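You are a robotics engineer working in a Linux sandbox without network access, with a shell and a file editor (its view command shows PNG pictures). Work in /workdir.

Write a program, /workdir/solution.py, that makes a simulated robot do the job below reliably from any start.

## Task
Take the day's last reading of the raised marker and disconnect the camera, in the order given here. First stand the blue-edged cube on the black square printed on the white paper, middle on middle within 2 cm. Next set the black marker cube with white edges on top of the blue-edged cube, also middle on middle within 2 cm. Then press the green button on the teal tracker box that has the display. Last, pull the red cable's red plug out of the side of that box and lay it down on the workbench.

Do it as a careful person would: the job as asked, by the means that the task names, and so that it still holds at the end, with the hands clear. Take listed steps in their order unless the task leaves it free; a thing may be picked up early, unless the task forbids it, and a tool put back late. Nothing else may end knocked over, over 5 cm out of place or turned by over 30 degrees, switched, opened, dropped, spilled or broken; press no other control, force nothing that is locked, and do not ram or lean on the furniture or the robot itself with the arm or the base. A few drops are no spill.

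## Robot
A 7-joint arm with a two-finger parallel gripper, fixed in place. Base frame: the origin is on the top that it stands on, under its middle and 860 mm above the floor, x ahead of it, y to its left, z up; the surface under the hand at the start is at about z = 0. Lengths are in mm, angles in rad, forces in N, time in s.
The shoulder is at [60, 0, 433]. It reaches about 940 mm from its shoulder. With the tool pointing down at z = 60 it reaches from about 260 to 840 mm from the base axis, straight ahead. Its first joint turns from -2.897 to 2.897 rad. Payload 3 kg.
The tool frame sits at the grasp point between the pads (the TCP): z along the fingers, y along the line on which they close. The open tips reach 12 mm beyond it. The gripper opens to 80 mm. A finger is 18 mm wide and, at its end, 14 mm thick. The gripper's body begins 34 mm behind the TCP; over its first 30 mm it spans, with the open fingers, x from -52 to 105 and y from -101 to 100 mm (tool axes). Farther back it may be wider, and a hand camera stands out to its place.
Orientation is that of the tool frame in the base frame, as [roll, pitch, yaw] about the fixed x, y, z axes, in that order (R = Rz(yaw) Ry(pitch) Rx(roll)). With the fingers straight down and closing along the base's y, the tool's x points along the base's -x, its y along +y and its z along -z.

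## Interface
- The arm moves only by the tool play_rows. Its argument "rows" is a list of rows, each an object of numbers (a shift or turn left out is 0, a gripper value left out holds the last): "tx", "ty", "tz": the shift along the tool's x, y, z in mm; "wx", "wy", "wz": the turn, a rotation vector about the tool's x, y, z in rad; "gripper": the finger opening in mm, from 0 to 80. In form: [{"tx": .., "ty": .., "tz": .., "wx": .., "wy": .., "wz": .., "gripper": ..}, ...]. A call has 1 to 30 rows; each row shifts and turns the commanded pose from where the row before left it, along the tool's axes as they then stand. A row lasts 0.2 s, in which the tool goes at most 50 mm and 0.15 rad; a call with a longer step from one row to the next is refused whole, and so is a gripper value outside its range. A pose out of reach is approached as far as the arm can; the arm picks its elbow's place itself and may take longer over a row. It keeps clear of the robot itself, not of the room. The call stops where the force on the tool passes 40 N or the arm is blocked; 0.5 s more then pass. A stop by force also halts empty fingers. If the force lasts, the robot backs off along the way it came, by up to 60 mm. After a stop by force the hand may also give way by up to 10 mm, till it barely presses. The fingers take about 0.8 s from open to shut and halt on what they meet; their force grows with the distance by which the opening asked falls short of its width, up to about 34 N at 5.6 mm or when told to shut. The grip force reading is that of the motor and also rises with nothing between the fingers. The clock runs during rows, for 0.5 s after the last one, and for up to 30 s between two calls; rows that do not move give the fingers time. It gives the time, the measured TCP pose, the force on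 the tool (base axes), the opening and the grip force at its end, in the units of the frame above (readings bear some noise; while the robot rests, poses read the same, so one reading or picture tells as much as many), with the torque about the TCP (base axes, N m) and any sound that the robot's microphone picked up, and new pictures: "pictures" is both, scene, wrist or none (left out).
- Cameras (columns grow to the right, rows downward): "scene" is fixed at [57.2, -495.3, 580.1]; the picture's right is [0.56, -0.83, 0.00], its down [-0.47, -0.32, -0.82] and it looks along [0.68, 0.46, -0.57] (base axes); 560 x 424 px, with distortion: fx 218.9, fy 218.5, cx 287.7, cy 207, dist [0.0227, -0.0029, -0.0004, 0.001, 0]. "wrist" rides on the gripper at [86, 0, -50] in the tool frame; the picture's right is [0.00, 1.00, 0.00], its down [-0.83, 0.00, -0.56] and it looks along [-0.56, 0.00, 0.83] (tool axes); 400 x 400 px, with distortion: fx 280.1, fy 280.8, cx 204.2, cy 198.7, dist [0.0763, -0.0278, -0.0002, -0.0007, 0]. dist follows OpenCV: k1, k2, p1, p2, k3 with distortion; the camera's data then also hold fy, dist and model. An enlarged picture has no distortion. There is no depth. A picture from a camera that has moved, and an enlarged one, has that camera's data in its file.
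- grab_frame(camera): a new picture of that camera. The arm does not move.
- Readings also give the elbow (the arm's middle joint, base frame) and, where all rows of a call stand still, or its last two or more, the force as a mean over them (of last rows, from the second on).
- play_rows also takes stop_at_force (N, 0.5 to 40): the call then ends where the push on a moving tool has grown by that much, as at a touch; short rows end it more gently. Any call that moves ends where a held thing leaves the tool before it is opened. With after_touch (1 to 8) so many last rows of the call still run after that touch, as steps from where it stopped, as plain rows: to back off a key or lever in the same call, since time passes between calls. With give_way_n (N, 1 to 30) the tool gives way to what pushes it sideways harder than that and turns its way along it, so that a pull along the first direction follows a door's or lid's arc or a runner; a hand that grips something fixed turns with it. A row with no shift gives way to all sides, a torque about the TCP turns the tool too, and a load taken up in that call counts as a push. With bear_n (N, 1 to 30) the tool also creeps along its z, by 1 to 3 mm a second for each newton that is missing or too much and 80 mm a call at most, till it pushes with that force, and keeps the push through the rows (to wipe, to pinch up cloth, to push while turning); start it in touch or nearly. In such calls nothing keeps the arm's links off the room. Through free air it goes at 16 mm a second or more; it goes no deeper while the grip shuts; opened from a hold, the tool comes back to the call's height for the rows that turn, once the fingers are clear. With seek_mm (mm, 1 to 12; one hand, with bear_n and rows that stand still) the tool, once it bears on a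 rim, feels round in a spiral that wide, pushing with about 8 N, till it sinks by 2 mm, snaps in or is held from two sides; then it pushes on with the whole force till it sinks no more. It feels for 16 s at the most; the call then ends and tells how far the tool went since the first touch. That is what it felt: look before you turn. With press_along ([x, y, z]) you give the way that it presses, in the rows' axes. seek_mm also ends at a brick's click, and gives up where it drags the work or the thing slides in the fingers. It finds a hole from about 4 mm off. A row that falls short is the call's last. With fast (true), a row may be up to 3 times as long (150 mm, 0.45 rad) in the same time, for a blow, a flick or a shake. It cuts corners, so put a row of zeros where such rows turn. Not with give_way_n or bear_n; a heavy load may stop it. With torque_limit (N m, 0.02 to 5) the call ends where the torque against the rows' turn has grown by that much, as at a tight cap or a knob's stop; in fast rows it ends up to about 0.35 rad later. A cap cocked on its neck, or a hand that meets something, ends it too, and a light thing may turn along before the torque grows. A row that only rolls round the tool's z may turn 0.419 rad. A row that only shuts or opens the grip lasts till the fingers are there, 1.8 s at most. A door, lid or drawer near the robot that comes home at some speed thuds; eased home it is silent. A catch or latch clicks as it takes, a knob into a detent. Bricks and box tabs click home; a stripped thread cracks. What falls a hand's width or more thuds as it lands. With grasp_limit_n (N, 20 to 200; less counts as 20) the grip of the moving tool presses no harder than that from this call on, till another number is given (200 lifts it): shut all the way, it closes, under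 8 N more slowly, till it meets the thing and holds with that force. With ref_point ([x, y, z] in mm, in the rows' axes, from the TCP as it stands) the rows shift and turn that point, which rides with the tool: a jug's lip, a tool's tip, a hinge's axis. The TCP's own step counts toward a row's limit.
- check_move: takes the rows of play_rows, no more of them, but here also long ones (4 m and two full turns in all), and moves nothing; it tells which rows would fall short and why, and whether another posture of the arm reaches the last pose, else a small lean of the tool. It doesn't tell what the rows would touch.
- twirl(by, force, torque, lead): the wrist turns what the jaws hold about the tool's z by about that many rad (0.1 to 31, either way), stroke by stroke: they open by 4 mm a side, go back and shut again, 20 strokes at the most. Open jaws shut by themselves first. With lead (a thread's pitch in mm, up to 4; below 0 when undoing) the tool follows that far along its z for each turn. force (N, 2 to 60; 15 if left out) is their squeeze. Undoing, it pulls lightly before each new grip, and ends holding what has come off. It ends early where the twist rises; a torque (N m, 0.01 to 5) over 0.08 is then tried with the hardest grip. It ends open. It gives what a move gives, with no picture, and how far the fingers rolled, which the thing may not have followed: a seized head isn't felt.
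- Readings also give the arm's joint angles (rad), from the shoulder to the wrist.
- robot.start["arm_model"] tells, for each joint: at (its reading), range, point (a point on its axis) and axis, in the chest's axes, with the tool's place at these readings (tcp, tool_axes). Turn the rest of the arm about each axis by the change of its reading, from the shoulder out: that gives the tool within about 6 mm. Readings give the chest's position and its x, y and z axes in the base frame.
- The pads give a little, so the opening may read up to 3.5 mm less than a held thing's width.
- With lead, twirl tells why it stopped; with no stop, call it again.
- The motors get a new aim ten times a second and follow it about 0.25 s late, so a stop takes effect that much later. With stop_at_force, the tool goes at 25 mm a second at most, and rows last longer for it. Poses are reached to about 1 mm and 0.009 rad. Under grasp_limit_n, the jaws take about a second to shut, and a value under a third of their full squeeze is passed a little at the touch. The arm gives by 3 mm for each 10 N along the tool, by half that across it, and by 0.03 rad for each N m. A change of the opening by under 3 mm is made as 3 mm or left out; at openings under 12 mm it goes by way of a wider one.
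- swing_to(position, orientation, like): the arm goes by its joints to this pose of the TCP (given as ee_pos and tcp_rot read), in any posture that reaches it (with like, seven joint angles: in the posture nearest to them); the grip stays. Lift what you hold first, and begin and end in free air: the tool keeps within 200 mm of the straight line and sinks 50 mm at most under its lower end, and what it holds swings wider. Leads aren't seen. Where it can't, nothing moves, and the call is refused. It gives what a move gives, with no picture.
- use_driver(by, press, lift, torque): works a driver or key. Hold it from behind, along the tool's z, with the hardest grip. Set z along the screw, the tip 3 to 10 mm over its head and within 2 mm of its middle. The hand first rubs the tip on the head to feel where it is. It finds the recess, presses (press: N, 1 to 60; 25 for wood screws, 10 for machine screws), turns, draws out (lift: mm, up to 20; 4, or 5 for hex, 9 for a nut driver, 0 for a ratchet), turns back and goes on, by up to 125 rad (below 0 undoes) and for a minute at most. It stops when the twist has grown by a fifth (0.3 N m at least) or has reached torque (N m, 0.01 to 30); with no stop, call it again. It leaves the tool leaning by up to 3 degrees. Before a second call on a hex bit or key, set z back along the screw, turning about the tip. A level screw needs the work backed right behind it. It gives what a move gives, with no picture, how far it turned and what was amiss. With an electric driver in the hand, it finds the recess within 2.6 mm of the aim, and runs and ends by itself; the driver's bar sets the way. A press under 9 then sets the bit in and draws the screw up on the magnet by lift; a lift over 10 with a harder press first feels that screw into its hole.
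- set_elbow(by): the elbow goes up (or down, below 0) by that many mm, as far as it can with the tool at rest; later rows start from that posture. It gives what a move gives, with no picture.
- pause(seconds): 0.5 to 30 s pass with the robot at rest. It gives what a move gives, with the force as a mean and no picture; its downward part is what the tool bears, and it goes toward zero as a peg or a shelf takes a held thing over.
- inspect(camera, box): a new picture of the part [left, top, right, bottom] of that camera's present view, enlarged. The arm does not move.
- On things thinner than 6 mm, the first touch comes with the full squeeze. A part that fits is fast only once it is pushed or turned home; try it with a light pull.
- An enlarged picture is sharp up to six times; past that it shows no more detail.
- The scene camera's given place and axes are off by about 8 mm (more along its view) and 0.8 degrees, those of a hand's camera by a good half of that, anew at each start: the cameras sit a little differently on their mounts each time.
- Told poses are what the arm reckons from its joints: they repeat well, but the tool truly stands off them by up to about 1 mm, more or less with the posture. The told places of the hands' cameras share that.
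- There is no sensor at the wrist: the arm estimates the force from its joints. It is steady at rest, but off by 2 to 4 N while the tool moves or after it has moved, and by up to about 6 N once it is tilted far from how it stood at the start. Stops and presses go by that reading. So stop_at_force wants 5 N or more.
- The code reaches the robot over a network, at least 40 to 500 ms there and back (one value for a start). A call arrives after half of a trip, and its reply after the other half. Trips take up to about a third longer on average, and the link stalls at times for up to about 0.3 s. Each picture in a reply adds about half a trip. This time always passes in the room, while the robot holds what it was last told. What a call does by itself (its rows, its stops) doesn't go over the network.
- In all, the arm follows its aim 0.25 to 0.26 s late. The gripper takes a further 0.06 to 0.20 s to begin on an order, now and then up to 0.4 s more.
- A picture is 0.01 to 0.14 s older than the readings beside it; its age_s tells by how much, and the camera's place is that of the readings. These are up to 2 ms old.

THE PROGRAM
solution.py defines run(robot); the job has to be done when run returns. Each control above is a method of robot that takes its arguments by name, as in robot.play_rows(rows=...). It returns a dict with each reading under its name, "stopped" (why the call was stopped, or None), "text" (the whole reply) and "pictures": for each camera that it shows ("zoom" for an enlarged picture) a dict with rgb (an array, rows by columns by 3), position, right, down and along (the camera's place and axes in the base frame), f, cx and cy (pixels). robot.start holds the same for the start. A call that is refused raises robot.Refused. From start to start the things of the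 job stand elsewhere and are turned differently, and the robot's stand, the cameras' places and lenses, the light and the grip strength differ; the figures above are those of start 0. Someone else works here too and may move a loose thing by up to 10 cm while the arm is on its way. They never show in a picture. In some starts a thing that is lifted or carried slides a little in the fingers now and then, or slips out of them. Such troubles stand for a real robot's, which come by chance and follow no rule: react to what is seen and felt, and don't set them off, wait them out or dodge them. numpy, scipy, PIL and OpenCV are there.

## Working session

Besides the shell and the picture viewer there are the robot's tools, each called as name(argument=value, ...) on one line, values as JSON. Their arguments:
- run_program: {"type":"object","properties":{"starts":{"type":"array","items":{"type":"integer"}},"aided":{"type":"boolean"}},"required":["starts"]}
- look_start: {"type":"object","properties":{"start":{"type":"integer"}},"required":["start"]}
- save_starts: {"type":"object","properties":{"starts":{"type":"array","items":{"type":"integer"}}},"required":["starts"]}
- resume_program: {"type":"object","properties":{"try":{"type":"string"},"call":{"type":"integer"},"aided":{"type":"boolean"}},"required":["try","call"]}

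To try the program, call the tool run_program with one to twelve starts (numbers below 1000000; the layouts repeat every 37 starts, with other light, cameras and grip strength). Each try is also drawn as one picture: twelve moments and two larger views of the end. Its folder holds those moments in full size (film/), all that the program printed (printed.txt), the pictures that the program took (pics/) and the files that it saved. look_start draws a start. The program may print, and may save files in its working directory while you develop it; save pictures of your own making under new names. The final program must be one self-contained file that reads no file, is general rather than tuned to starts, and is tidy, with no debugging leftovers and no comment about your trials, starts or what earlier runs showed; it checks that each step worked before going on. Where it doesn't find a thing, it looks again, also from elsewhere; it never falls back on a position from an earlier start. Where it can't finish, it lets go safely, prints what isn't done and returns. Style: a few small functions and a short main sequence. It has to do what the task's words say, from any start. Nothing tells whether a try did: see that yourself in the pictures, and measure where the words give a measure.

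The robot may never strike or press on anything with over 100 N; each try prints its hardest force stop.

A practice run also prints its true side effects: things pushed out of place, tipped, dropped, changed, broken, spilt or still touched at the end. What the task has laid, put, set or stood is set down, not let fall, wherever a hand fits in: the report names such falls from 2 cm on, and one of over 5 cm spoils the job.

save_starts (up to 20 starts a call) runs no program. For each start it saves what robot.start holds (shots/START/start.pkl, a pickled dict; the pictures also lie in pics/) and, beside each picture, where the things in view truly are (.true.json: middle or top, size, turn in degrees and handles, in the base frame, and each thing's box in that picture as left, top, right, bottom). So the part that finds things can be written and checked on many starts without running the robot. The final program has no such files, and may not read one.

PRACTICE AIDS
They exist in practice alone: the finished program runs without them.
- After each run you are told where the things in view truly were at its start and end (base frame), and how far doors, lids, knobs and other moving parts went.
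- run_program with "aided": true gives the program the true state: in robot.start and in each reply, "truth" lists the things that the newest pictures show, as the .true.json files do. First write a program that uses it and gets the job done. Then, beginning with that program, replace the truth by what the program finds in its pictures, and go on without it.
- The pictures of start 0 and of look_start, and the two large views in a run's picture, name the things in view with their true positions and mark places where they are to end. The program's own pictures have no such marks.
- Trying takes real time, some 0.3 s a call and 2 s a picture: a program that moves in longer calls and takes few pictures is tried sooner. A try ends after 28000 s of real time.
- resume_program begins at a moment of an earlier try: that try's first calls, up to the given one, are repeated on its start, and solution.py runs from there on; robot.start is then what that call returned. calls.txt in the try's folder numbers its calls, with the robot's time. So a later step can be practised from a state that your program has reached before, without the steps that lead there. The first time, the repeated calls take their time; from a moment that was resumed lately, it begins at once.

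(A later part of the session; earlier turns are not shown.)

```bash
cd /workdir && cat dev/geo.py | head -40; cat dev/t_plan.py; python3 - <<'E'
import json,numpy as np,glob
for s in range(37):
    T={}
    for f in glob.glob(f'shots/{s}/pics/*.true.json'):
        d=json.load(open(f))
        for t in (d if isinstance(d,list) else d.get('things',d)):
            p=t.get('centre') or t.get('top')
            if p: T[t['name']+str(t.get('size',[''])[0])]=np.array(p)
    tg=T.get('printed target41.0')
    if tg is None: print(s,'no target',list(T)); continue
    r=lambda p: int(np.hypot(p[0]-60,p[1]))
    print(s,'target',tg[:2],r(tg),'| blue r',r(T.get('test cube40.0',[60,0])),'marker r',r(T.get('marker cube50.0',[60,0])),'|',[(k,int(np.hypot(*(p-tg)[:2]))) for k,p in T.items() if k[:7]!='printed' and np.hypot(*(p-tg)[:2])<300])
E
```

```text
import numpy as np, cv2, pickle, json
def axes(pic): return np.array([pic['right'],pic['down'],pic['along']],float)
def K(pic): return np.array([[pic['f'],0,pic['cx']],[0,pic.get('fy',pic['f']),pic['cy']],[0,0,1.]])
def project(pic,P):
    P=np.asarray(P,float); q=(P.reshape(-1,3)-pic['position'])@axes(pic).T
    x=q[:,0]/q[:,2]; y=q[:,1]/q[:,2]
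    k1,k2,p1,p2,k3=pic.get('dist',np.zeros(5)); r2=x*x+y*y; s=1+k1*r2+k2*r2**2+k3*r2**3
    u=x*s+2*p1*x*y+p2*(r2+2*x*x); v=y*s+p1*(r2+2*y*y)+2*p2*x*y
    o=np.c_[pic['f']*u+pic['cx'],pic.get('fy',pic['f'])*v+pic['cy']]; o[(q[:,2]<=1)|(r2>4)]=-1e4
    return o.reshape(P.shape[:-1]+(2,))
def rays(pic,uv):
    n=cv2.undistortPoints(np.asarray(uv,float).reshape(-1,1,2),K(pic),np.array(pic.get('dist',np.zeros(5)),float)).reshape(-1,2)
    return np.c_[n,np.ones(len(n))]@axes(pic)
def onplane(pic,uv,z):
    d=rays(pic,uv); return pic['position']+d*((z-pic['position'][2])/d[:,2])[:,None]
def ortho(pic,o,ex,ey,x0,x1,y0,y1,s=1.0):
    X,Y=np.meshgrid(np.arange(x0,x1,s),np.arange(y1,y0,-s))
    P=np.asarray(o,float)+X[...,None]*np.asarray(ex,float)+Y[...,None]*np.asarray(ey,float)
    uv=project(pic,P).astype(np.float32)
    return cv2.remap(pic['rgb'],uv[...,0],uv[...,1],cv2.INTER_LINEAR)
def grid(im,x0,x1,y0,y1,s,step):
    im=np.ascontiguousarray(im[:,:,::-1]); ov=im.copy()
    for x in range(int(np.ceil(x0/step))*step,x1,step):
        u=int((x-x0)/s); cv2.line(ov,(u,0),(u,im.shape[0]),(255,255,0),1); cv2.putText(im,str(x),(u+2,10),0,.35,(0,0,255),1);cv2.putText(ov,str(x),(u+2,10),0,.35,(0,0,255),1)
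    for y in range(int(np.ceil(y0/step))*step,y1,step):
        v=int((y1-y)/s); cv2.line(ov,(0,v),(im.shape[1],v),(255,255,0),1); cv2.putText(im,str(y),(2,v-2),0,.35,(0,0,255),1);cv2.putText(ov,str(y),(2,v-2),0,.35,(0,0,255),1)
    return cv2.addWeighted(im,.65,ov,.35,0)
def start(s): return pickle.load(open(f'/workdir/shots/{s}/start.pkl','rb'))
import sys,pickle,time,json
exec(''.join(open(f'src/{n}.py').read() for n in ('a_head','b_see','c_plan')))
def truth(s):
    T={}
    for c in ['scene','wrist']:
        for t in json.load(open(f'shots/{s}/pics/000_{c}.true.json'))['things']:
            n=t['name']; y=np.radians(t.get('yaw') or 0)
            if n=='test cube' and t['size'][0]==40 and 'b' not in T: T['b']=Spot(np.array(t['centre'])+20*UP,y)
            if n=='marker cube': T['m']=Spot(np.array(t['centre'])+25*UP,y)
            if n=='printed target': T['t']=Spot(np.array(t['top']),y)
            if n=='camera plug': T['p']=np.array(t['centre'])
    T['x']=Spot(T['p']+turn('z',T['t'].yaw)@[-99,-29,47],T['t'].yaw)
    return T
def d(p,box): 
    st=posture(p); return f'[c{hand_cost(p,box):.0f} d{st[0]:.0f} b{st[1]:.2f} tw{st[2]:.1f} ln{np.arcsin(p.axes[:,2]@turn("z",look_of(p))[:,0]):.2f}]'
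if __name__=='__main__':
  for s in map(int,sys.argv[1:]):
    T=truth(s); v=View(pickle.load(open(f'shots/{s}/start.pkl','rb'))['pictures']['scene']); t=time.time(); box=T['x']
    v.rgb=np.full_like(v.rgb,(200,120,40))
    gb=grasps(v,BLUE,T['b'],T['t'],box)[0]; gm=grasps(v,MARKER,T['m'],Spot(T['t'].top+40*UP,T['t'].yaw),box)[0]
    print(s,'B',d(gb,box),'M',d(gm,box),'diag' if abs(wrap(look_of(gm)-T['m'].yaw,np.pi/2))>.1 else '','press',d(presses(box)[0],box),'vbox',d(viewpoints(box.top,270,box,[])[0],box),'vm',d(viewpoints(T['m'].top,270,box,[])[0],box),round(time.time()-t,1))
0 target [ 742. -182.] 705 | blue r 467 marker r 703 | [('test cube40.0', 259)]
1 target [ 742. -182.] 705 | blue r 312 marker r 401 | []
2 target [ 777. -217.] 749 | blue r 607 marker r 512 | [('test cube40.0', 219)]
3 target [ 196. -246.] 281 | blue r 458 marker r 305 | [('paper sheet', 75)]
4 target [ 742. -182.] 705 | blue r 377 marker r 459 | [('marker cube50.0', 297)]
5 target [242. 107.] 211 | blue r 629 marker r 461 | []
6 target [  96. -346.] 347 | blue r 609 marker r 300 | []
7 target [ 742. -182.] 705 | blue r 376 marker r 609 | [('marker cube50.0', 271), ('paper sheet', 75)]
8 target [ 777. -217.] 749 | blue r 391 marker r 749 | [('marker cube50.0', 254)]
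9 target [ 742. -182.] 705 | blue r 284 marker r 354 | [('paper sheet', 74)]
10 target [753. 396.] 798 | blue r 411 marker r 803 | []
11 target [ 777. -217.] 749 | blue r 370 marker r 760 | []
12 target [ 742. -182.] 705 | blue r 344 marker r 542 | []
13 target [ 146. -296.] 308 | blue r 633 marker r 319 | [('paper sheet', 75)]
14 target [ 742. -182.] 705 | blue r 334 marker r 581 | [('paper sheet', 75)]
15 target [ 313. -247.] 353 | blue r 565 marker r 305 | []
16 target [ 313. -106.] 274 | blue r 623 marker r 346 | [('paper sheet', 75)]
17 target [ 742. -182.] 705 | blue r 357 marker r 473 | [('paper sheet', 75)]
18 target [ 742. -182.] 705 | blue r 354 marker r 671 | []
19 target [ 742. -182.] 705 | blue r 361 marker r 509 | []
20 target [ 742. -182.] 705 | blue r 468 marker r 261 | []
21 target [ 742. -182.] 705 | blue r 392 marker r 687 | []
22 target [ 313. -176.] 308 | blue r 432 marker r 464 | [('paper sheet', 74)]
23 target [ 197. -246.] 281 | blue r 554 marker r 315 | []
24 target [ 742. -182.] 705 | blue r 422 marker r 726 | [('paper sheet', 75)]
25 target [ 777. -217.] 749 | blue r 330 marker r 782 | [('marker cube50.0', 299)]
26 target [ 147. -296.] 308 | blue r 621 marker r 176 | []
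27 target [ 742. -182.] 705 | blue r 377 marker r 526 | [('paper sheet', 74)]
28 target [753. 396.] 798 | blue r 470 marker r 594 | []
29 target [ 742. -182.] 705 | blue r 419 marker r 725 | []
30 target [ 742. -182.] 705 | blue r 364 marker r 498 | []
31 target [ 196. -246.] 281 | blue r 393 marker r 214 | []
32 target [ 196. -246.] 281 | blue r 427 marker r 329 | []
33 target [ 742. -182.] 705 | blue r 364 marker r 444 | [('marker cube50.0', 291), ('paper sheet', 74)]
34 target [ 742. -182.] 705 | blue r 358 marker r 542 | []
35 target [313. -35.] 255 | blue r 549 marker r 323 | [('paper sheet', 74)]
36 target [ 742. -182.] 705 | blue r 333 marker r 568 | []
```

```bash
cd /workdir && cut -c1-230 runs/011_start26/log.txt | grep -v "grab_frame\|inspect\|find_tag" | sed -n 8,60p; cut -c1-230 runs/011_start10/log.txt | grep -v "grab_frame\|inspect\|find_tag" | sed -n 8,70p
```

```text
      camera_error [-2.1450e+00 -1.3959e+00 -2.2451e+00 -4.9000e-03  4.7000e-03  4.0000e-04] 0.15
32 t 23.7 grip<pick<stack 1 [413.3, 130.8, 185.3] look -1.05 tilt 0.20 w 80.0 F [2.6, -0.1, 1.8] q [0.17, 0.09, 0.18, 2.74, 0.51, 0.38, 0.92]  
34 t 27.9 travel<aim_at<locate<pick<stack 17 [393.3, 104.5, 222.5] look 0.26 tilt 0.20 w 80.0 F [3.0, 0.9, 1.8] q [0.17, -0.06, 0.14, 2.75, 0.03, 0.65, 0.02]  
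35 t 28.7 aim_at<locate<pick<stack 1 [393.5, 104.6, 222.7] look 0.26 tilt 0.20 w 80.0 F [3.0, 0.9, 1.8] q [0.17, -0.06, 0.14, 2.75, 0.03, 0.65, 0.02]  
39 t 32.4 travel<pick<stack 12 [418.9, 113.0, 95.6] look 0.96 tilt 0.12 w 80.0 F [-0.3, 0.1, 0.9] q [0.26, 0.42, -0.01, 2.65, -0.43, 0.18, -0.28]  
42 t 36.3 line<pick<stack 14 [419.0, 113.3, 30.5] look 0.95 tilt 0.12 w 80.0 F [0.5, -0.5, 1.4] q [0.35, 0.65, -0.09, 2.55, -0.46, 0.04, -0.22]  
      find_held (array([-2.2,  0.3, 10.6]), array([ 1.3, -6.8,  1.4]))
44 t 37.9 grip<pick<stack 1 [419.0, 113.3, 30.5] look 0.95 tilt 0.12 w 39.6 F [0.5, -0.5, 1.5] q [0.35, 0.65, -0.09, 2.55, -0.46, 0.04, -0.22]  
46 t 43.8 travel<over<put<stack 26 [150.7, -288.2, 100.8] look -1.61 tilt 0.12 w 39.6 F [1.7, -0.5, 2.8] q [-1.18, 0.34, 0.03, 2.85, 0.56, 0.08, -0.09]  
      find_held (array([-1.8,  0. , 11.5]), array([-0.1,  6.1, -0.1]))
49 t 45.0 line<put<stack 1 [151.0, -288.3, 101.6] look -1.61 tilt 0.11 w 39.6 F [1.7, -0.7, 1.3] q [-1.2, 0.34, 0.06, 2.85, 0.57, 0.06, -0.11]  
50 t 46.8 line<put<stack 6 [150.3, -287.9, 43.6] look -1.62 tilt 0.11 w 39.6 F [1.5, -0.3, 0.8] q [-1.38, 0.6, 0.21, 2.76, 0.58, -0.13, -0.16]  
      find_held (array([-1.7,  0.1, 11.5]), array([-0. ,  6.1, -0.1]))
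52 t 47.9 line<put<stack 1 [150.5, -288.0, 39.4] look -1.62 tilt 0.11 w 39.6 F [1.4, 0.7, 1.6] q [-1.38, 0.62, 0.21, 2.75, 0.58, -0.14, -0.16]  
53 t 49.7 line<put<stack 7 [150.4, -288.4, 31.1] look -1.62 tilt 0.11 w 39.6 F [1.4, -0.6, 3.4] q [-1.39, 0.65, 0.21, 2.73, 0.57, -0.16, -0.16]  stopped in row 6: the force on the tool changed by as much as was asked; the commande
54 t 50.9 grip<release<put<stack 1 [150.5, -288.6, 31.2] look -1.62 tilt 0.11 w 79.6 F [1.2, -0.4, 2.7] q [-1.39, 0.65, 0.21, 2.73, 0.57, -0.16, -0.16]  
55 t 52.7 line<rise<release<put<stack 6 [150.8, -288.5, 159.9] look -1.62 tilt 0.11 w 79.6 F [2.7, 0.0, -0.7] q [-0.94, 0.06, -0.28, 2.94, 0.24, 0.24, 0.16]  
56 t 53.5 grip<release<set_down<stack 1 [150.7, -288.8, 159.8] look -1.62 tilt 0.11 w 79.6 F [2.7, 0.0, -0.7] q [-0.95, 0.06, -0.28, 2.94, 0.25, 0.24, 0.15]  
57 t 54.4 line<rise<release<set_down<stack 1 [150.7, -288.8, 159.8] look -1.62 tilt 0.11 w 79.6 F [2.7, 0.0, -0.7] q [-0.95, 0.06, -0.28, 2.94, 0.25, 0.24, 0.15]  
59 t 59.2 travel<aim_at<locate<stands_on<stack 20 [387.5, 107.7, 221.6] look 0.26 tilt 0.20 w 79.6 F [1.9, -1.5, 1.1] q [-0.04, -0.07, 0.36, 2.77, 0.06, 0.65, 0.0]  
60 t 60.0 aim_at<locate<stands_on<stack 1 [387.6, 107.4, 221.7] look 0.26 tilt 0.20 w 79.6 F [1.4, -1.3, 1.1] q [-0.04, -0.07, 0.36, 2.77, 0.06, 0.64, 0.0]  
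64 t 65.2 travel<aim_at<locate<stands_on<stack 20 [420.0, 33.0, 342.2] look 1.58 tilt 0.20 w 79.6 F [0.5, 1.6, -0.1] q [0.06, -0.43, 0.1, 2.76, -0.21, 0.86, -1.28]  
65 t 66.0 aim_at<locate<stands_on<stack 1 [420.0, 32.9, 342.2] look 1.57 tilt 0.20 w 79.6 F [0.5, 1.6, 0.0] q [0.06, -0.43, 0.1, 2.76, -0.21, 0.86, -1.28]  
68 t 70.7 travel<search<locate<stands_on<stack 19 [460.3, -0.0, 443.9] look -0.00 tilt 0.30 w 79.6 F [1.9, -0.1, 1.4] q [-0.2, -0.27, 0.18, 2.29, 0.04, 1.43, -0.03]  
88 t 79.6 travel<aim_at<locate<stands_on<stack 23 [156.9, -287.1, 222.8] look -1.31 tilt 0.40 w 79.6 F [2.3, 1.0, 2.3] q [-0.79, -0.09, -0.48, 2.76, -0.02, 0.87, 0.06]  
89 t 80.4 aim_at<locate<stands_on<stack 1 [157.0, -287.2, 222.9] look -1.31 tilt 0.40 w 79.6 F [2.1, 0.9, 2.1] q [-0.79, -0.09, -0.48, 2.76, -0.02, 0.86, 0.06]  
92 t 81.8 grip<pick<stack 1 [157.0, -287.3, 222.9] look -1.31 tilt 0.40 w 79.6 F [2.2, 0.9, 2.2] q [-0.79, -0.09, -0.48, 2.76, -0.02, 0.86, 0.06]  
94 t 88.6 travel<aim_at<locate<pick<stack 30 [388.3, 4.5, 222.5] look 2.13 tilt 0.25 w 79.6 F [0.8, -2.2, 1.4] q [0.33, -0.13, -0.39, 2.84, 0.27, 0.59, -2.42]  
95 t 91.0 travel<aim_at<locate<pick<stack 9 [324.3, 70.8, 184.0] look 2.88 tilt 0.40 w 79.6 F [-0.3, 0.6, 3.1] q [0.49, -0.03, -0.29, 2.87, 0.26, 0.68, -2.92]  
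96 t 91.8 aim_at<locate<pick<stack 1 [324.3, 70.9, 183.7] look 2.88 tilt 0.40 w 79.6 F [0.2, 0.3, 2.8] q [0.49, -0.02, -0.29, 2.87, 0.26, 0.68, -2.92]  
99 check reachable<pick<stack would fall short: row 11 (row 11: joint 3, 7 at its end (1 is at the shoulder); short by 25.0 mm and 0.0 rad; another posture of the arm reaches the last pose)
100 check reachable<pick<stack would fall short: row 10, 11 (row 10: the arm would meet the robot's body; short by 25.0 mm and 0.0 rad; another posture of the arm reaches the last pose)
102 t 101.2 travel<pick<stack 30 [199.4, 109.6, 184.3] look -0.06 tilt 0.48 w 79.6 F [0.7, 0.6, 0.6] q [-0.62, -0.86, 1.51, 3.03, 1.22, 1.32, -0.33]  
103 t 102.2 travel<pick<stack 2 [198.9, 109.9, 105.5] look -0.06 tilt 0.48 w 79.6 F [1.4, 0.2, 2.1] q [-1.03, -0.85, 2.03, 2.92, 1.5, 1.18, -0.5]  
106 t 106.0 line<pick<stack 14 [199.5, 108.7, 37.7] look -0.06 tilt 0.48 w 79.6 F [2.1, 0.0, 3.5] q [-1.24, -1.02, 2.32, 2.78, 1.72, 1.18, -0.61]  
      find_held None
110 t 108.2 grip<pick<stack 1 [199.4, 108.5, 37.3] look -0.06 tilt 0.48 w 70.2 F [1.3, 0.2, 3.1] q [-1.24, -1.03, 2.32, 2.78, 1.72, 1.18, -0.61]  
112 t 114.7 travel<over<put<stack 28 [151.0, -289.0, 147.1] look -0.58 tilt 0.48 w 70.2 F [1.7, -0.2, 0.9] q [-2.66, -1.18, 1.89, 2.64, 1.12, 1.16, -1.3]  
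      find_held None
115 t 116.0 line<put<stack 1 [151.4, -287.2, 147.6] look -0.57 tilt 0.48 w 70.2 F [2.9, 0.5, 0.6] q [-2.66, -1.18, 1.89, 2.64, 1.12, 1.16, -1.31]  
116 t 117.8 line<put<stack 6 [150.3, -288.7, 89.0] look -0.58 tilt 0.48 w 70.2 F [2.0, -0.6, 2.7] q [-2.77, -1.23, 2.07, 2.58, 1.26, 1.07, -1.32]  
      find_held None
118 t 118.7 line<put<stack 1 [150.2, -288.4, 85.3] look -0.57 tilt 0.48 w 70.2 F [1.9, -0.4, 3.1] q [-2.77, -1.23, 2.09, 2.57, 1.27, 1.06, -1.32]  
119 t 120.6 line<put<stack 7 [151.4, -287.9, 77.1] look -0.57 tilt 0.48 w 70.2 F [2.0, -0.6, 2.6] q [-2.76, -1.29, 2.09, 2.56, 1.32, 1.1, -1.34]  stopped in row 6: the force on the tool changed by as much as was asked; the command
120 t 121.6 grip<release<put<stack 1 [151.4, -287.9, 77.1] look -0.57 tilt 0.48 w 80.0 F [2.0, -0.6, 3.3] q [-2.76, -1.29, 2.09, 2.56, 1.32, 1.1, -1.34]  
121 t 123.0 line<rise<release<put<stack 4 [150.8, -287.8, 159.6] look -0.57 tilt 0.48 w 80.0 F [2.3, 1.2, 1.7] q [-2.62, -1.21, 1.84, 2.66, 1.12, 1.2, -1.32]  
122 t 123.8 grip<release<set_down<stack 1 [151.3, -287.7, 159.7] look -0.57 tilt 0.48 w 80.0 F [2.2, 1.5, 1.2] q [-2.62, -1.21, 1.84, 2.66, 1.12, 1.2, -1.31]  
123 t 124.6 line<rise<release<set_down<stack 1 [151.3, -287.7, 159.7] look -0.57 tilt 0.48 w 80.0 F [2.0, 1.5, 1.3] q [-2.62, -1.21, 1.84, 2.66, 1.12, 1.2, -1.31]  
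125 t 131.3 travel<aim_at<locate<stands_on<stack 30 [382.0, 74.3, 185.1] look 2.74 tilt 0.37 w 80.0 F [2.0, 0.3, 0.7] q [-1.47, -0.64, 1.76, 2.65, 1.0, 1.06, -3.34]  
126 t 132.5 travel<aim_at<locate<stands_on<stack 3 [323.8, 75.4, 185.0] look 2.88 tilt 0.40 w 80.0 F [1.9, 1.1, 1.7] q [-1.24, -0.59, 1.63, 2.8, 0.98, 1.04, -3.42]  
127 t 133.3 aim_at<locate<stands_on<stack 1 [324.1, 75.2, 185.1] look 2.87 tilt 0.40 w 80.0 F [1.7, 1.1, 1.8] q [-1.25, -0.59, 1.63, 2.79, 0.97, 1.04, -3.42]  
131 t 137.2 travel<aim_at<locate<stands_on<stack 14 [317.4, -96.9, 253.1] look 2.09 tilt 0.40 w 80.0 F [2.7, -0.3, 0.7] q [-1.57, -0.66, 1.2, 2.82, 0.85, 1.22, -3.23]  
132 t 138.0 aim_at<locate<stands_on<stack 1 [317.7, -96.9, 253.1] look 2.09 tilt 0.40 w 80.0 F [2.6, -0.5, 0.7] q [-1.57, -0.66, 1.2, 2.82, 0.85, 1.23, -3.22]  
      camera_error [ 5.7170e-01 -1.1666e+00 -6.0651e+00  0.0000e+00 -2.4000e-03  2.0000e-04] 0.38
26 t 32.5 grip<pick<stack 1 [432.5, 120.1, 186.2] look -1.04 tilt 0.20 w 80.0 F [-0.4, -0.1, -0.3] q [0.51, 0.12, -0.19, 2.69, 0.55, 0.42, 0.85]  
28 t 37.4 travel<aim_at<locate<pick<stack 17 [408.6, 100.2, 222.7] look 0.26 tilt 0.21 w 80.0 F [1.6, -1.6, -1.4] q [0.48, -0.02, -0.21, 2.71, -0.01, 0.67, 0.02]  
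29 t 38.5 aim_at<locate<pick<stack 1 [408.6, 100.2, 222.7] look 0.26 tilt 0.21 w 80.0 F [1.4, -1.6, -1.5] q [0.48, -0.02, -0.21, 2.7, -0.0, 0.66, 0.03]  
33 t 43.9 travel<pick<stack 12 [438.4, 108.8, 95.4] look -0.36 tilt 0.36 w 80.0 F [1.8, -0.1, 0.3] q [0.46, 0.48, -0.18, 2.45, 0.57, 0.59, 0.11]  
36 t 49.0 line<pick<stack 14 [437.4, 110.0, 29.9] look -0.36 tilt 0.36 w 80.0 F [1.8, -1.8, -0.6] q [0.4, 0.68, -0.1, 2.36, 0.65, 0.48, 0.04]  
      find_held (array([-4.9, -0.4, 10.4]), array([ 0.3, 20.5,  0. ]))
38 t 51.6 grip<pick<stack 1 [437.4, 109.9, 30.0] look -0.37 tilt 0.36 w 39.6 F [1.7, -1.2, -0.2] q [0.4, 0.68, -0.1, 2.36, 0.65, 0.48, 0.04]  
40 t 59.0 travel<over<put<stack 30 [708.4, 341.1, 104.6] look 2.70 tilt 0.36 w 39.6 F [-4.3, -1.2, -1.4] q [0.49, 0.98, 0.02, 1.49, -0.61, 0.55, -1.69]  
41 t 60.9 travel<over<put<stack 5 [747.4, 374.0, 98.7] look 3.13 tilt 0.36 w 39.6 F [-1.7, 0.3, -1.2] q [0.38, 1.12, 0.17, 1.27, -0.65, 0.51, -2.16]  
      find_held (array([-5.4, -0.1, 10.4]), array([ 0. , 20.5,  0.2]))
44 t 63.8 line<put<stack 3 [755.9, 395.8, 101.4] look 3.08 tilt 0.36 w 39.6 F [-4.1, 1.1, -3.4] q [0.42, 1.18, 0.17, 1.14, -0.62, 0.6, -2.14]  
45 t 66.0 line<put<stack 6 [756.4, 395.9, 44.5] look 3.08 tilt 0.36 w 39.6 F [-4.2, 1.3, -2.4] q [0.44, 1.35, 0.16, 0.98, -0.62, 0.58, -2.15]  
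      find_held (array([-5.4, -0.2, 10.9]), array([ 0. , 20.5,  0.1]))
47 t 67.8 line<put<stack 1 [755.7, 395.9, 39.8] look 3.08 tilt 0.36 w 39.6 F [-3.5, 1.4, -1.0] q [0.44, 1.36, 0.15, 0.97, -0.62, 0.58, -2.14]  
48 t 70.4 line<put<stack 7 [757.4, 395.9, 30.5] look 3.08 tilt 0.36 w 39.6 F [-2.5, -0.9, -1.6] q [0.44, 1.4, 0.16, 0.93, -0.62, 0.58, -2.16]  stopped in row 7: the force on the tool changed by as much as was asked; the commanded 
49 t 71.9 grip<release<put<stack 1 [756.4, 395.9, 30.5] look 3.08 tilt 0.36 w 79.6 F [-2.5, -0.6, -1.9] q [0.44, 1.39, 0.16, 0.94, -0.62, 0.58, -2.15]  
50 t 74.1 line<rise<release<put<stack 6 [756.9, 395.1, 159.9] look 3.08 tilt 0.36 w 79.6 F [-2.8, 0.1, -1.2] q [0.39, 1.06, 0.2, 1.22, -0.62, 0.64, -2.16]  
51 t 75.2 grip<release<set_down<stack 1 [757.0, 395.4, 160.0] look 3.08 tilt 0.36 w 79.6 F [-2.6, -0.2, -1.6] q [0.39, 1.06, 0.2, 1.22, -0.62, 0.64, -2.16]  
53 t 81.8 travel<aim_at<locate<stands_on<stack 26 [407.7, 102.6, 222.5] look 0.26 tilt 0.20 w 79.6 F [-0.2, -0.7, -0.4] q [0.39, -0.03, -0.1, 2.71, 0.0, 0.66, 0.02]  
54 t 82.9 aim_at<locate<stands_on<stack 1 [407.8, 102.7, 222.4] look 0.26 tilt 0.20 w 79.6 F [-0.4, -0.5, -0.7] q [0.39, -0.03, -0.1, 2.71, 0.01, 0.65, 0.02]  
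58 t 89.7 travel<aim_at<locate<stands_on<stack 20 [438.2, 28.1, 342.6] look 1.57 tilt 0.20 w 79.6 F [-2.7, -1.2, -1.5] q [0.44, -0.38, -0.3, 2.7, -0.4, 0.88, -1.15]  
59 t 90.8 aim_at<locate<stands_on<stack 1 [438.2, 28.2, 342.6] look 1.57 tilt 0.20 w 79.6 F [-2.7, -1.1, -1.5] q [0.44, -0.38, -0.3, 2.7, -0.4, 0.89, -1.14]  
62 t 96.9 travel<search<locate<stands_on<stack 19 [459.4, -0.1, 443.0] look -0.00 tilt 0.30 w 79.6 F [0.0, 0.3, -1.1] q [0.22, -0.28, -0.2, 2.29, -0.05, 1.42, 0.05]  
79 t 112.8 travel<aim_at<locate<stands_on<stack 22 [695.2, 341.4, 214.6] look 0.52 tilt 0.00 w 79.6 F [-0.5, 0.0, -0.4] q [0.48, 0.79, 0.01, 1.46, -0.01, 0.89, -0.03]  
80 t 114.0 aim_at<locate<stands_on<stack 1 [694.9, 341.3, 214.3] look 0.52 tilt 0.00 w 79.6 F [-0.6, -0.3, -0.7] q [0.48, 0.78, 0.01, 1.46, -0.01, 0.89, -0.03]  
83 t 116.5 grip<pick<stack 1 [694.9, 341.3, 214.3] look 0.52 tilt 0.00 w 79.6 F [-0.9, -0.5, -0.8] q [0.48, 0.78, 0.01, 1.46, -0.01, 0.89, -0.03]  
85 t 119.7 travel<aim_at<locate<pick<stack 9 [668.3, 359.6, 232.3] look 0.52 tilt 0.20 w 79.6 F [0.2, -2.8, -1.6] q [0.52, 0.84, 0.02, 1.28, -0.01, 1.22, 0.02]  
86 t 120.9 aim_at<locate<pick<stack 1 [668.3, 359.8, 232.5] look 0.52 tilt 0.20 w 79.6 F [0.6, -2.2, -1.8] q [0.52, 0.84, 0.02, 1.28, -0.01, 1.22, 0.02]  
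90 t 127.4 travel<aim_at<locate<pick<stack 19 [716.4, 297.2, 351.7] look 1.83 tilt 0.20 w 79.6 F [-1.8, -0.3, -1.6] q [0.36, 0.65, 0.16, 1.32, -0.31, 1.24, -1.23]  
91 t 128.6 aim_at<locate<pick<stack 1 [716.3, 297.3, 351.7] look 1.83 tilt 0.20 w 79.6 F [-1.8, -0.4, -1.3] q [0.36, 0.65, 0.16, 1.32, -0.31, 1.24, -1.23]  
94 t 134.8 travel<search<locate<pick<stack 19 [460.2, -0.0, 443.0] look 0.01 tilt 0.30 w 79.6 F [1.6, -0.6, 0.2] q [0.1, -0.27, -0.09, 2.29, -0.02, 1.42, 0.01]  
103 t 145.3 travel<aim_at<locate<pick<stack 22 [797.1, 15.2, 222.5] look -0.00 tilt 0.01 w 79.6 F [-0.4, -1.1, 0.1] q [0.1, 0.84, -0.1, 1.35, 0.1, 0.96, -0.02]  
104 t 146.5 aim_at<locate<pick<stack 1 [796.7, 15.0, 222.4] look -0.00 tilt 0.01 w 79.6 F [0.1, -0.8, 0.0] q [0.1, 0.83, -0.1, 1.36, 0.1, 0.96, -0.02]  
108 t 151.6 travel<pick<stack 11 [863.4, 16.9, 106.0] look 0.22 tilt 0.37 w 79.6 F [-2.8, -0.5, -0.6] q [0.0, 1.15, 0.02, 1.22, 0.12, 0.42, -0.32]  
111 t 156.7 line<pick<stack 14 [862.4, 16.8, 36.3] look 0.22 tilt 0.35 w 79.6 F [-1.0, 0.4, 0.6] q [0.0, 1.34, 0.03, 1.04, 0.12, 0.41, -0.32]  
      find_held (array([ 2. ,  0.1, 12.2]), array([  0.4, -20.1,   0.3]))
113 t 159.5 grip<pick<stack 1 [862.4, 16.7, 36.5] look 0.22 tilt 0.35 w 49.7 F [-0.7, 0.2, 0.5] q [0.0, 1.34, 0.03, 1.04, 0.12, 0.41, -0.32]  
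115 t 164.8 travel<over<put<stack 19 [756.7, 395.4, 148.0] look -0.04 tilt 0.36 w 49.7 F [-3.9, 0.1, -2.3] q [0.75, 1.09, -0.3, 1.25, 0.08, 0.54, 0.63]  
      find_held (array([ 2. , -0.1, 12.2]), array([  0.3, -20.1,   0.3]))
118 t 167.4 line<put<stack 1 [756.0, 396.7, 147.8] look -0.07 tilt 0.35 w 49.7 F [-4.0, 0.6, -1.8] q [0.76, 1.09, -0.3, 1.23, 0.08, 0.56, 0.66]  
119 t 169.5 line<put<stack 6 [754.7, 395.6, 89.2] look -0.06 tilt 0.35 w 49.7 F [-2.2, -0.3, 0.0] q [0.74, 1.23, -0.3, 1.14, 0.08, 0.52, 0.68]  
      find_held (array([ 2.8, -0.2, 12. ]), array([  0.3, -20.1,   0.2]))
121 t 171.3 line<put<stack 1 [756.0, 396.4, 84.4] look -0.06 tilt 0.34 w 49.7 F [-3.7, -0.5, -1.5] q [0.73, 1.25, -0.28, 1.11, 0.08, 0.54, 0.67]  
122 t 173.7 line<put<stack 7 [755.8, 396.1, 76.6] look -0.06 tilt 0.35 w 49.7 F [-1.6, -0.4, -0.2] q [0.73, 1.26, -0.29, 1.1, 0.08, 0.52, 0.68]  stopped in row 7: the force on the tool changed by as much as was asked; the commande
123 t 175.1 grip<release<put<stack 1 [755.8, 396.1, 76.6] look -0.06 tilt 0.35 w 79.8 F [-1.4, -0.5, -0.7] q [0.73, 1.26, -0.29, 1.1, 0.08, 0.52, 0.68]  
124 t 176.8 line<rise<release<put<stack 4 [755.9, 396.7, 159.2] look -0.06 tilt 0.35 w 79.8 F [-2.0, 0.0, -1.3] q [0.75, 1.07, -0.3, 1.24, 0.07, 0.57, 0.65]  
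125 t 178.0 grip<release<set_down<stack 1 [756.3, 396.7, 159.7] look -0.06 tilt 0.35 w 79.8 F [-2.1, 0.0, -1.6] q [0.75, 1.07, -0.3, 1.24, 0.07, 0.57, 0.65]  
126 t 179.1 line<rise<release<set_down<stack 1 [756.3, 396.7, 159.7] look -0.06 tilt 0.35 w 79.8 F [-2.2, -0.1, -1.7] q [0.75, 1.07, -0.3, 1.24, 0.07, 0.57, 0.65]  
128 t 184.1 travel<aim_at<locate<stands_on<stack 18 [797.3, 17.3, 225.0] look 0.01 tilt 0.01 w 79.8 F [-1.6, -1.2, -1.2] q [0.16, 0.83, -0.18, 1.36, 0.16, 0.95, -0.06]  
129 t 185.3 aim_at<locate<stands_on<stack 1 [797.3, 17.4, 225.0] look 0.01 tilt 0.01 w 79.8 F [-1.2, -1.3, -1.6] q [0.16, 0.83, -0.18, 1.36, 0.16, 0.95, -0.06]  
133 t 190.2 travel<aim_at<locate<stands_on<stack 11 [794.8, 137.2, 329.9] look -1.06 tilt 0.00 w 79.8 F [-0.5, -0.6, -1.1] q [0.42, 0.77, -0.35, 1.22, 0.26, 1.19, 1.12]  
134 t 191.4 aim_at<locate<stands_on<stack 1 [794.7, 137.4, 330.1] look -1.05 tilt 0.00 w 79.8 F [-1.0, -0.6, -0.9] q [0.42, 0.77, -0.35, 1.23, 0.26, 1.19, 1.11]  
137 t 197.5 travel<search<locate<stands_on<stack 19 [459.5, 0.1, 443.3] look -0.00 tilt 0.30 w 79.8 F [1.5, -0.9, -0.3] q [0.41, -0.29, -0.38, 2.29, -0.09, 1.43, 0.09]  
154 t 213.1 travel<aim_at<locate<stands_on<stack 21 [690.3, 344.4, 262.2] look 0.53 tilt 0.00 w 79.8 F [-1.7, -0.9, 0.0] q [0.61, 0.71, -0.14, 1.47, 0.11, 0.97, -0.09]  
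155 t 214.3 aim_at<locate<stands_on<stack 1 [690.0, 344.0, 261.9] look 0.53 tilt 0.00 w 79.8 F [-1.5, -1.1, -0.7] q [0.61, 0.71, -0.14, 1.47, 0.11, 0.97, -0.09]  
159 t 220.5 travel<aim_at<locate<press_button 17 [114.7, 435.5, 260.9] look 1.57 tilt 0.20 w 79.8 F [-1.1, -1.1, -0.3] q [1.1, 0.06, 0.35, 2.46, -0.06, 0.82, -0.07]  
160 t 221.7 aim_at<locate<press_button 1 [115.1, 435.5, 261.0] look 1.57 tilt 0.20 w 79.8 F [-1.1, -1.2, -0.1] q [1.1, 0.06, 0.35, 2.46, -0.06, 0.82, -0.07]  
      find_box [110.  486.3  77. ] 0.3
      find_box [109.9 486.3  77. ] 0.4
163 t 224.8 grip<press_button 1 [115.1, 435.5, 260.9] look 1.57 tilt 0.20 w 0.0 F [-1.1, -1.2, -0.1] q [1.1, 0.06, 0.35, 2.46, -0.06, 0.82, -0.07]  
165 t 230.3 travel<press_button 20 [108.9, 495.1, 129.7] look 2.82 tilt 0.36 w 0.0 F [2.2, -0.9, -1.5] q [0.94, 0.55, 0.55, 2.43, 0.76, 0.0, -2.22]  
166 t 232.1 line<press_button 4 [109.2, 495.8, 103.9] look 2.82 tilt 0.36 w 0.0 F [1.1, -1.2, 0.6] q [0.92, 0.64, 0.56, 2.4, 0.74, -0.06, -2.24]  
```

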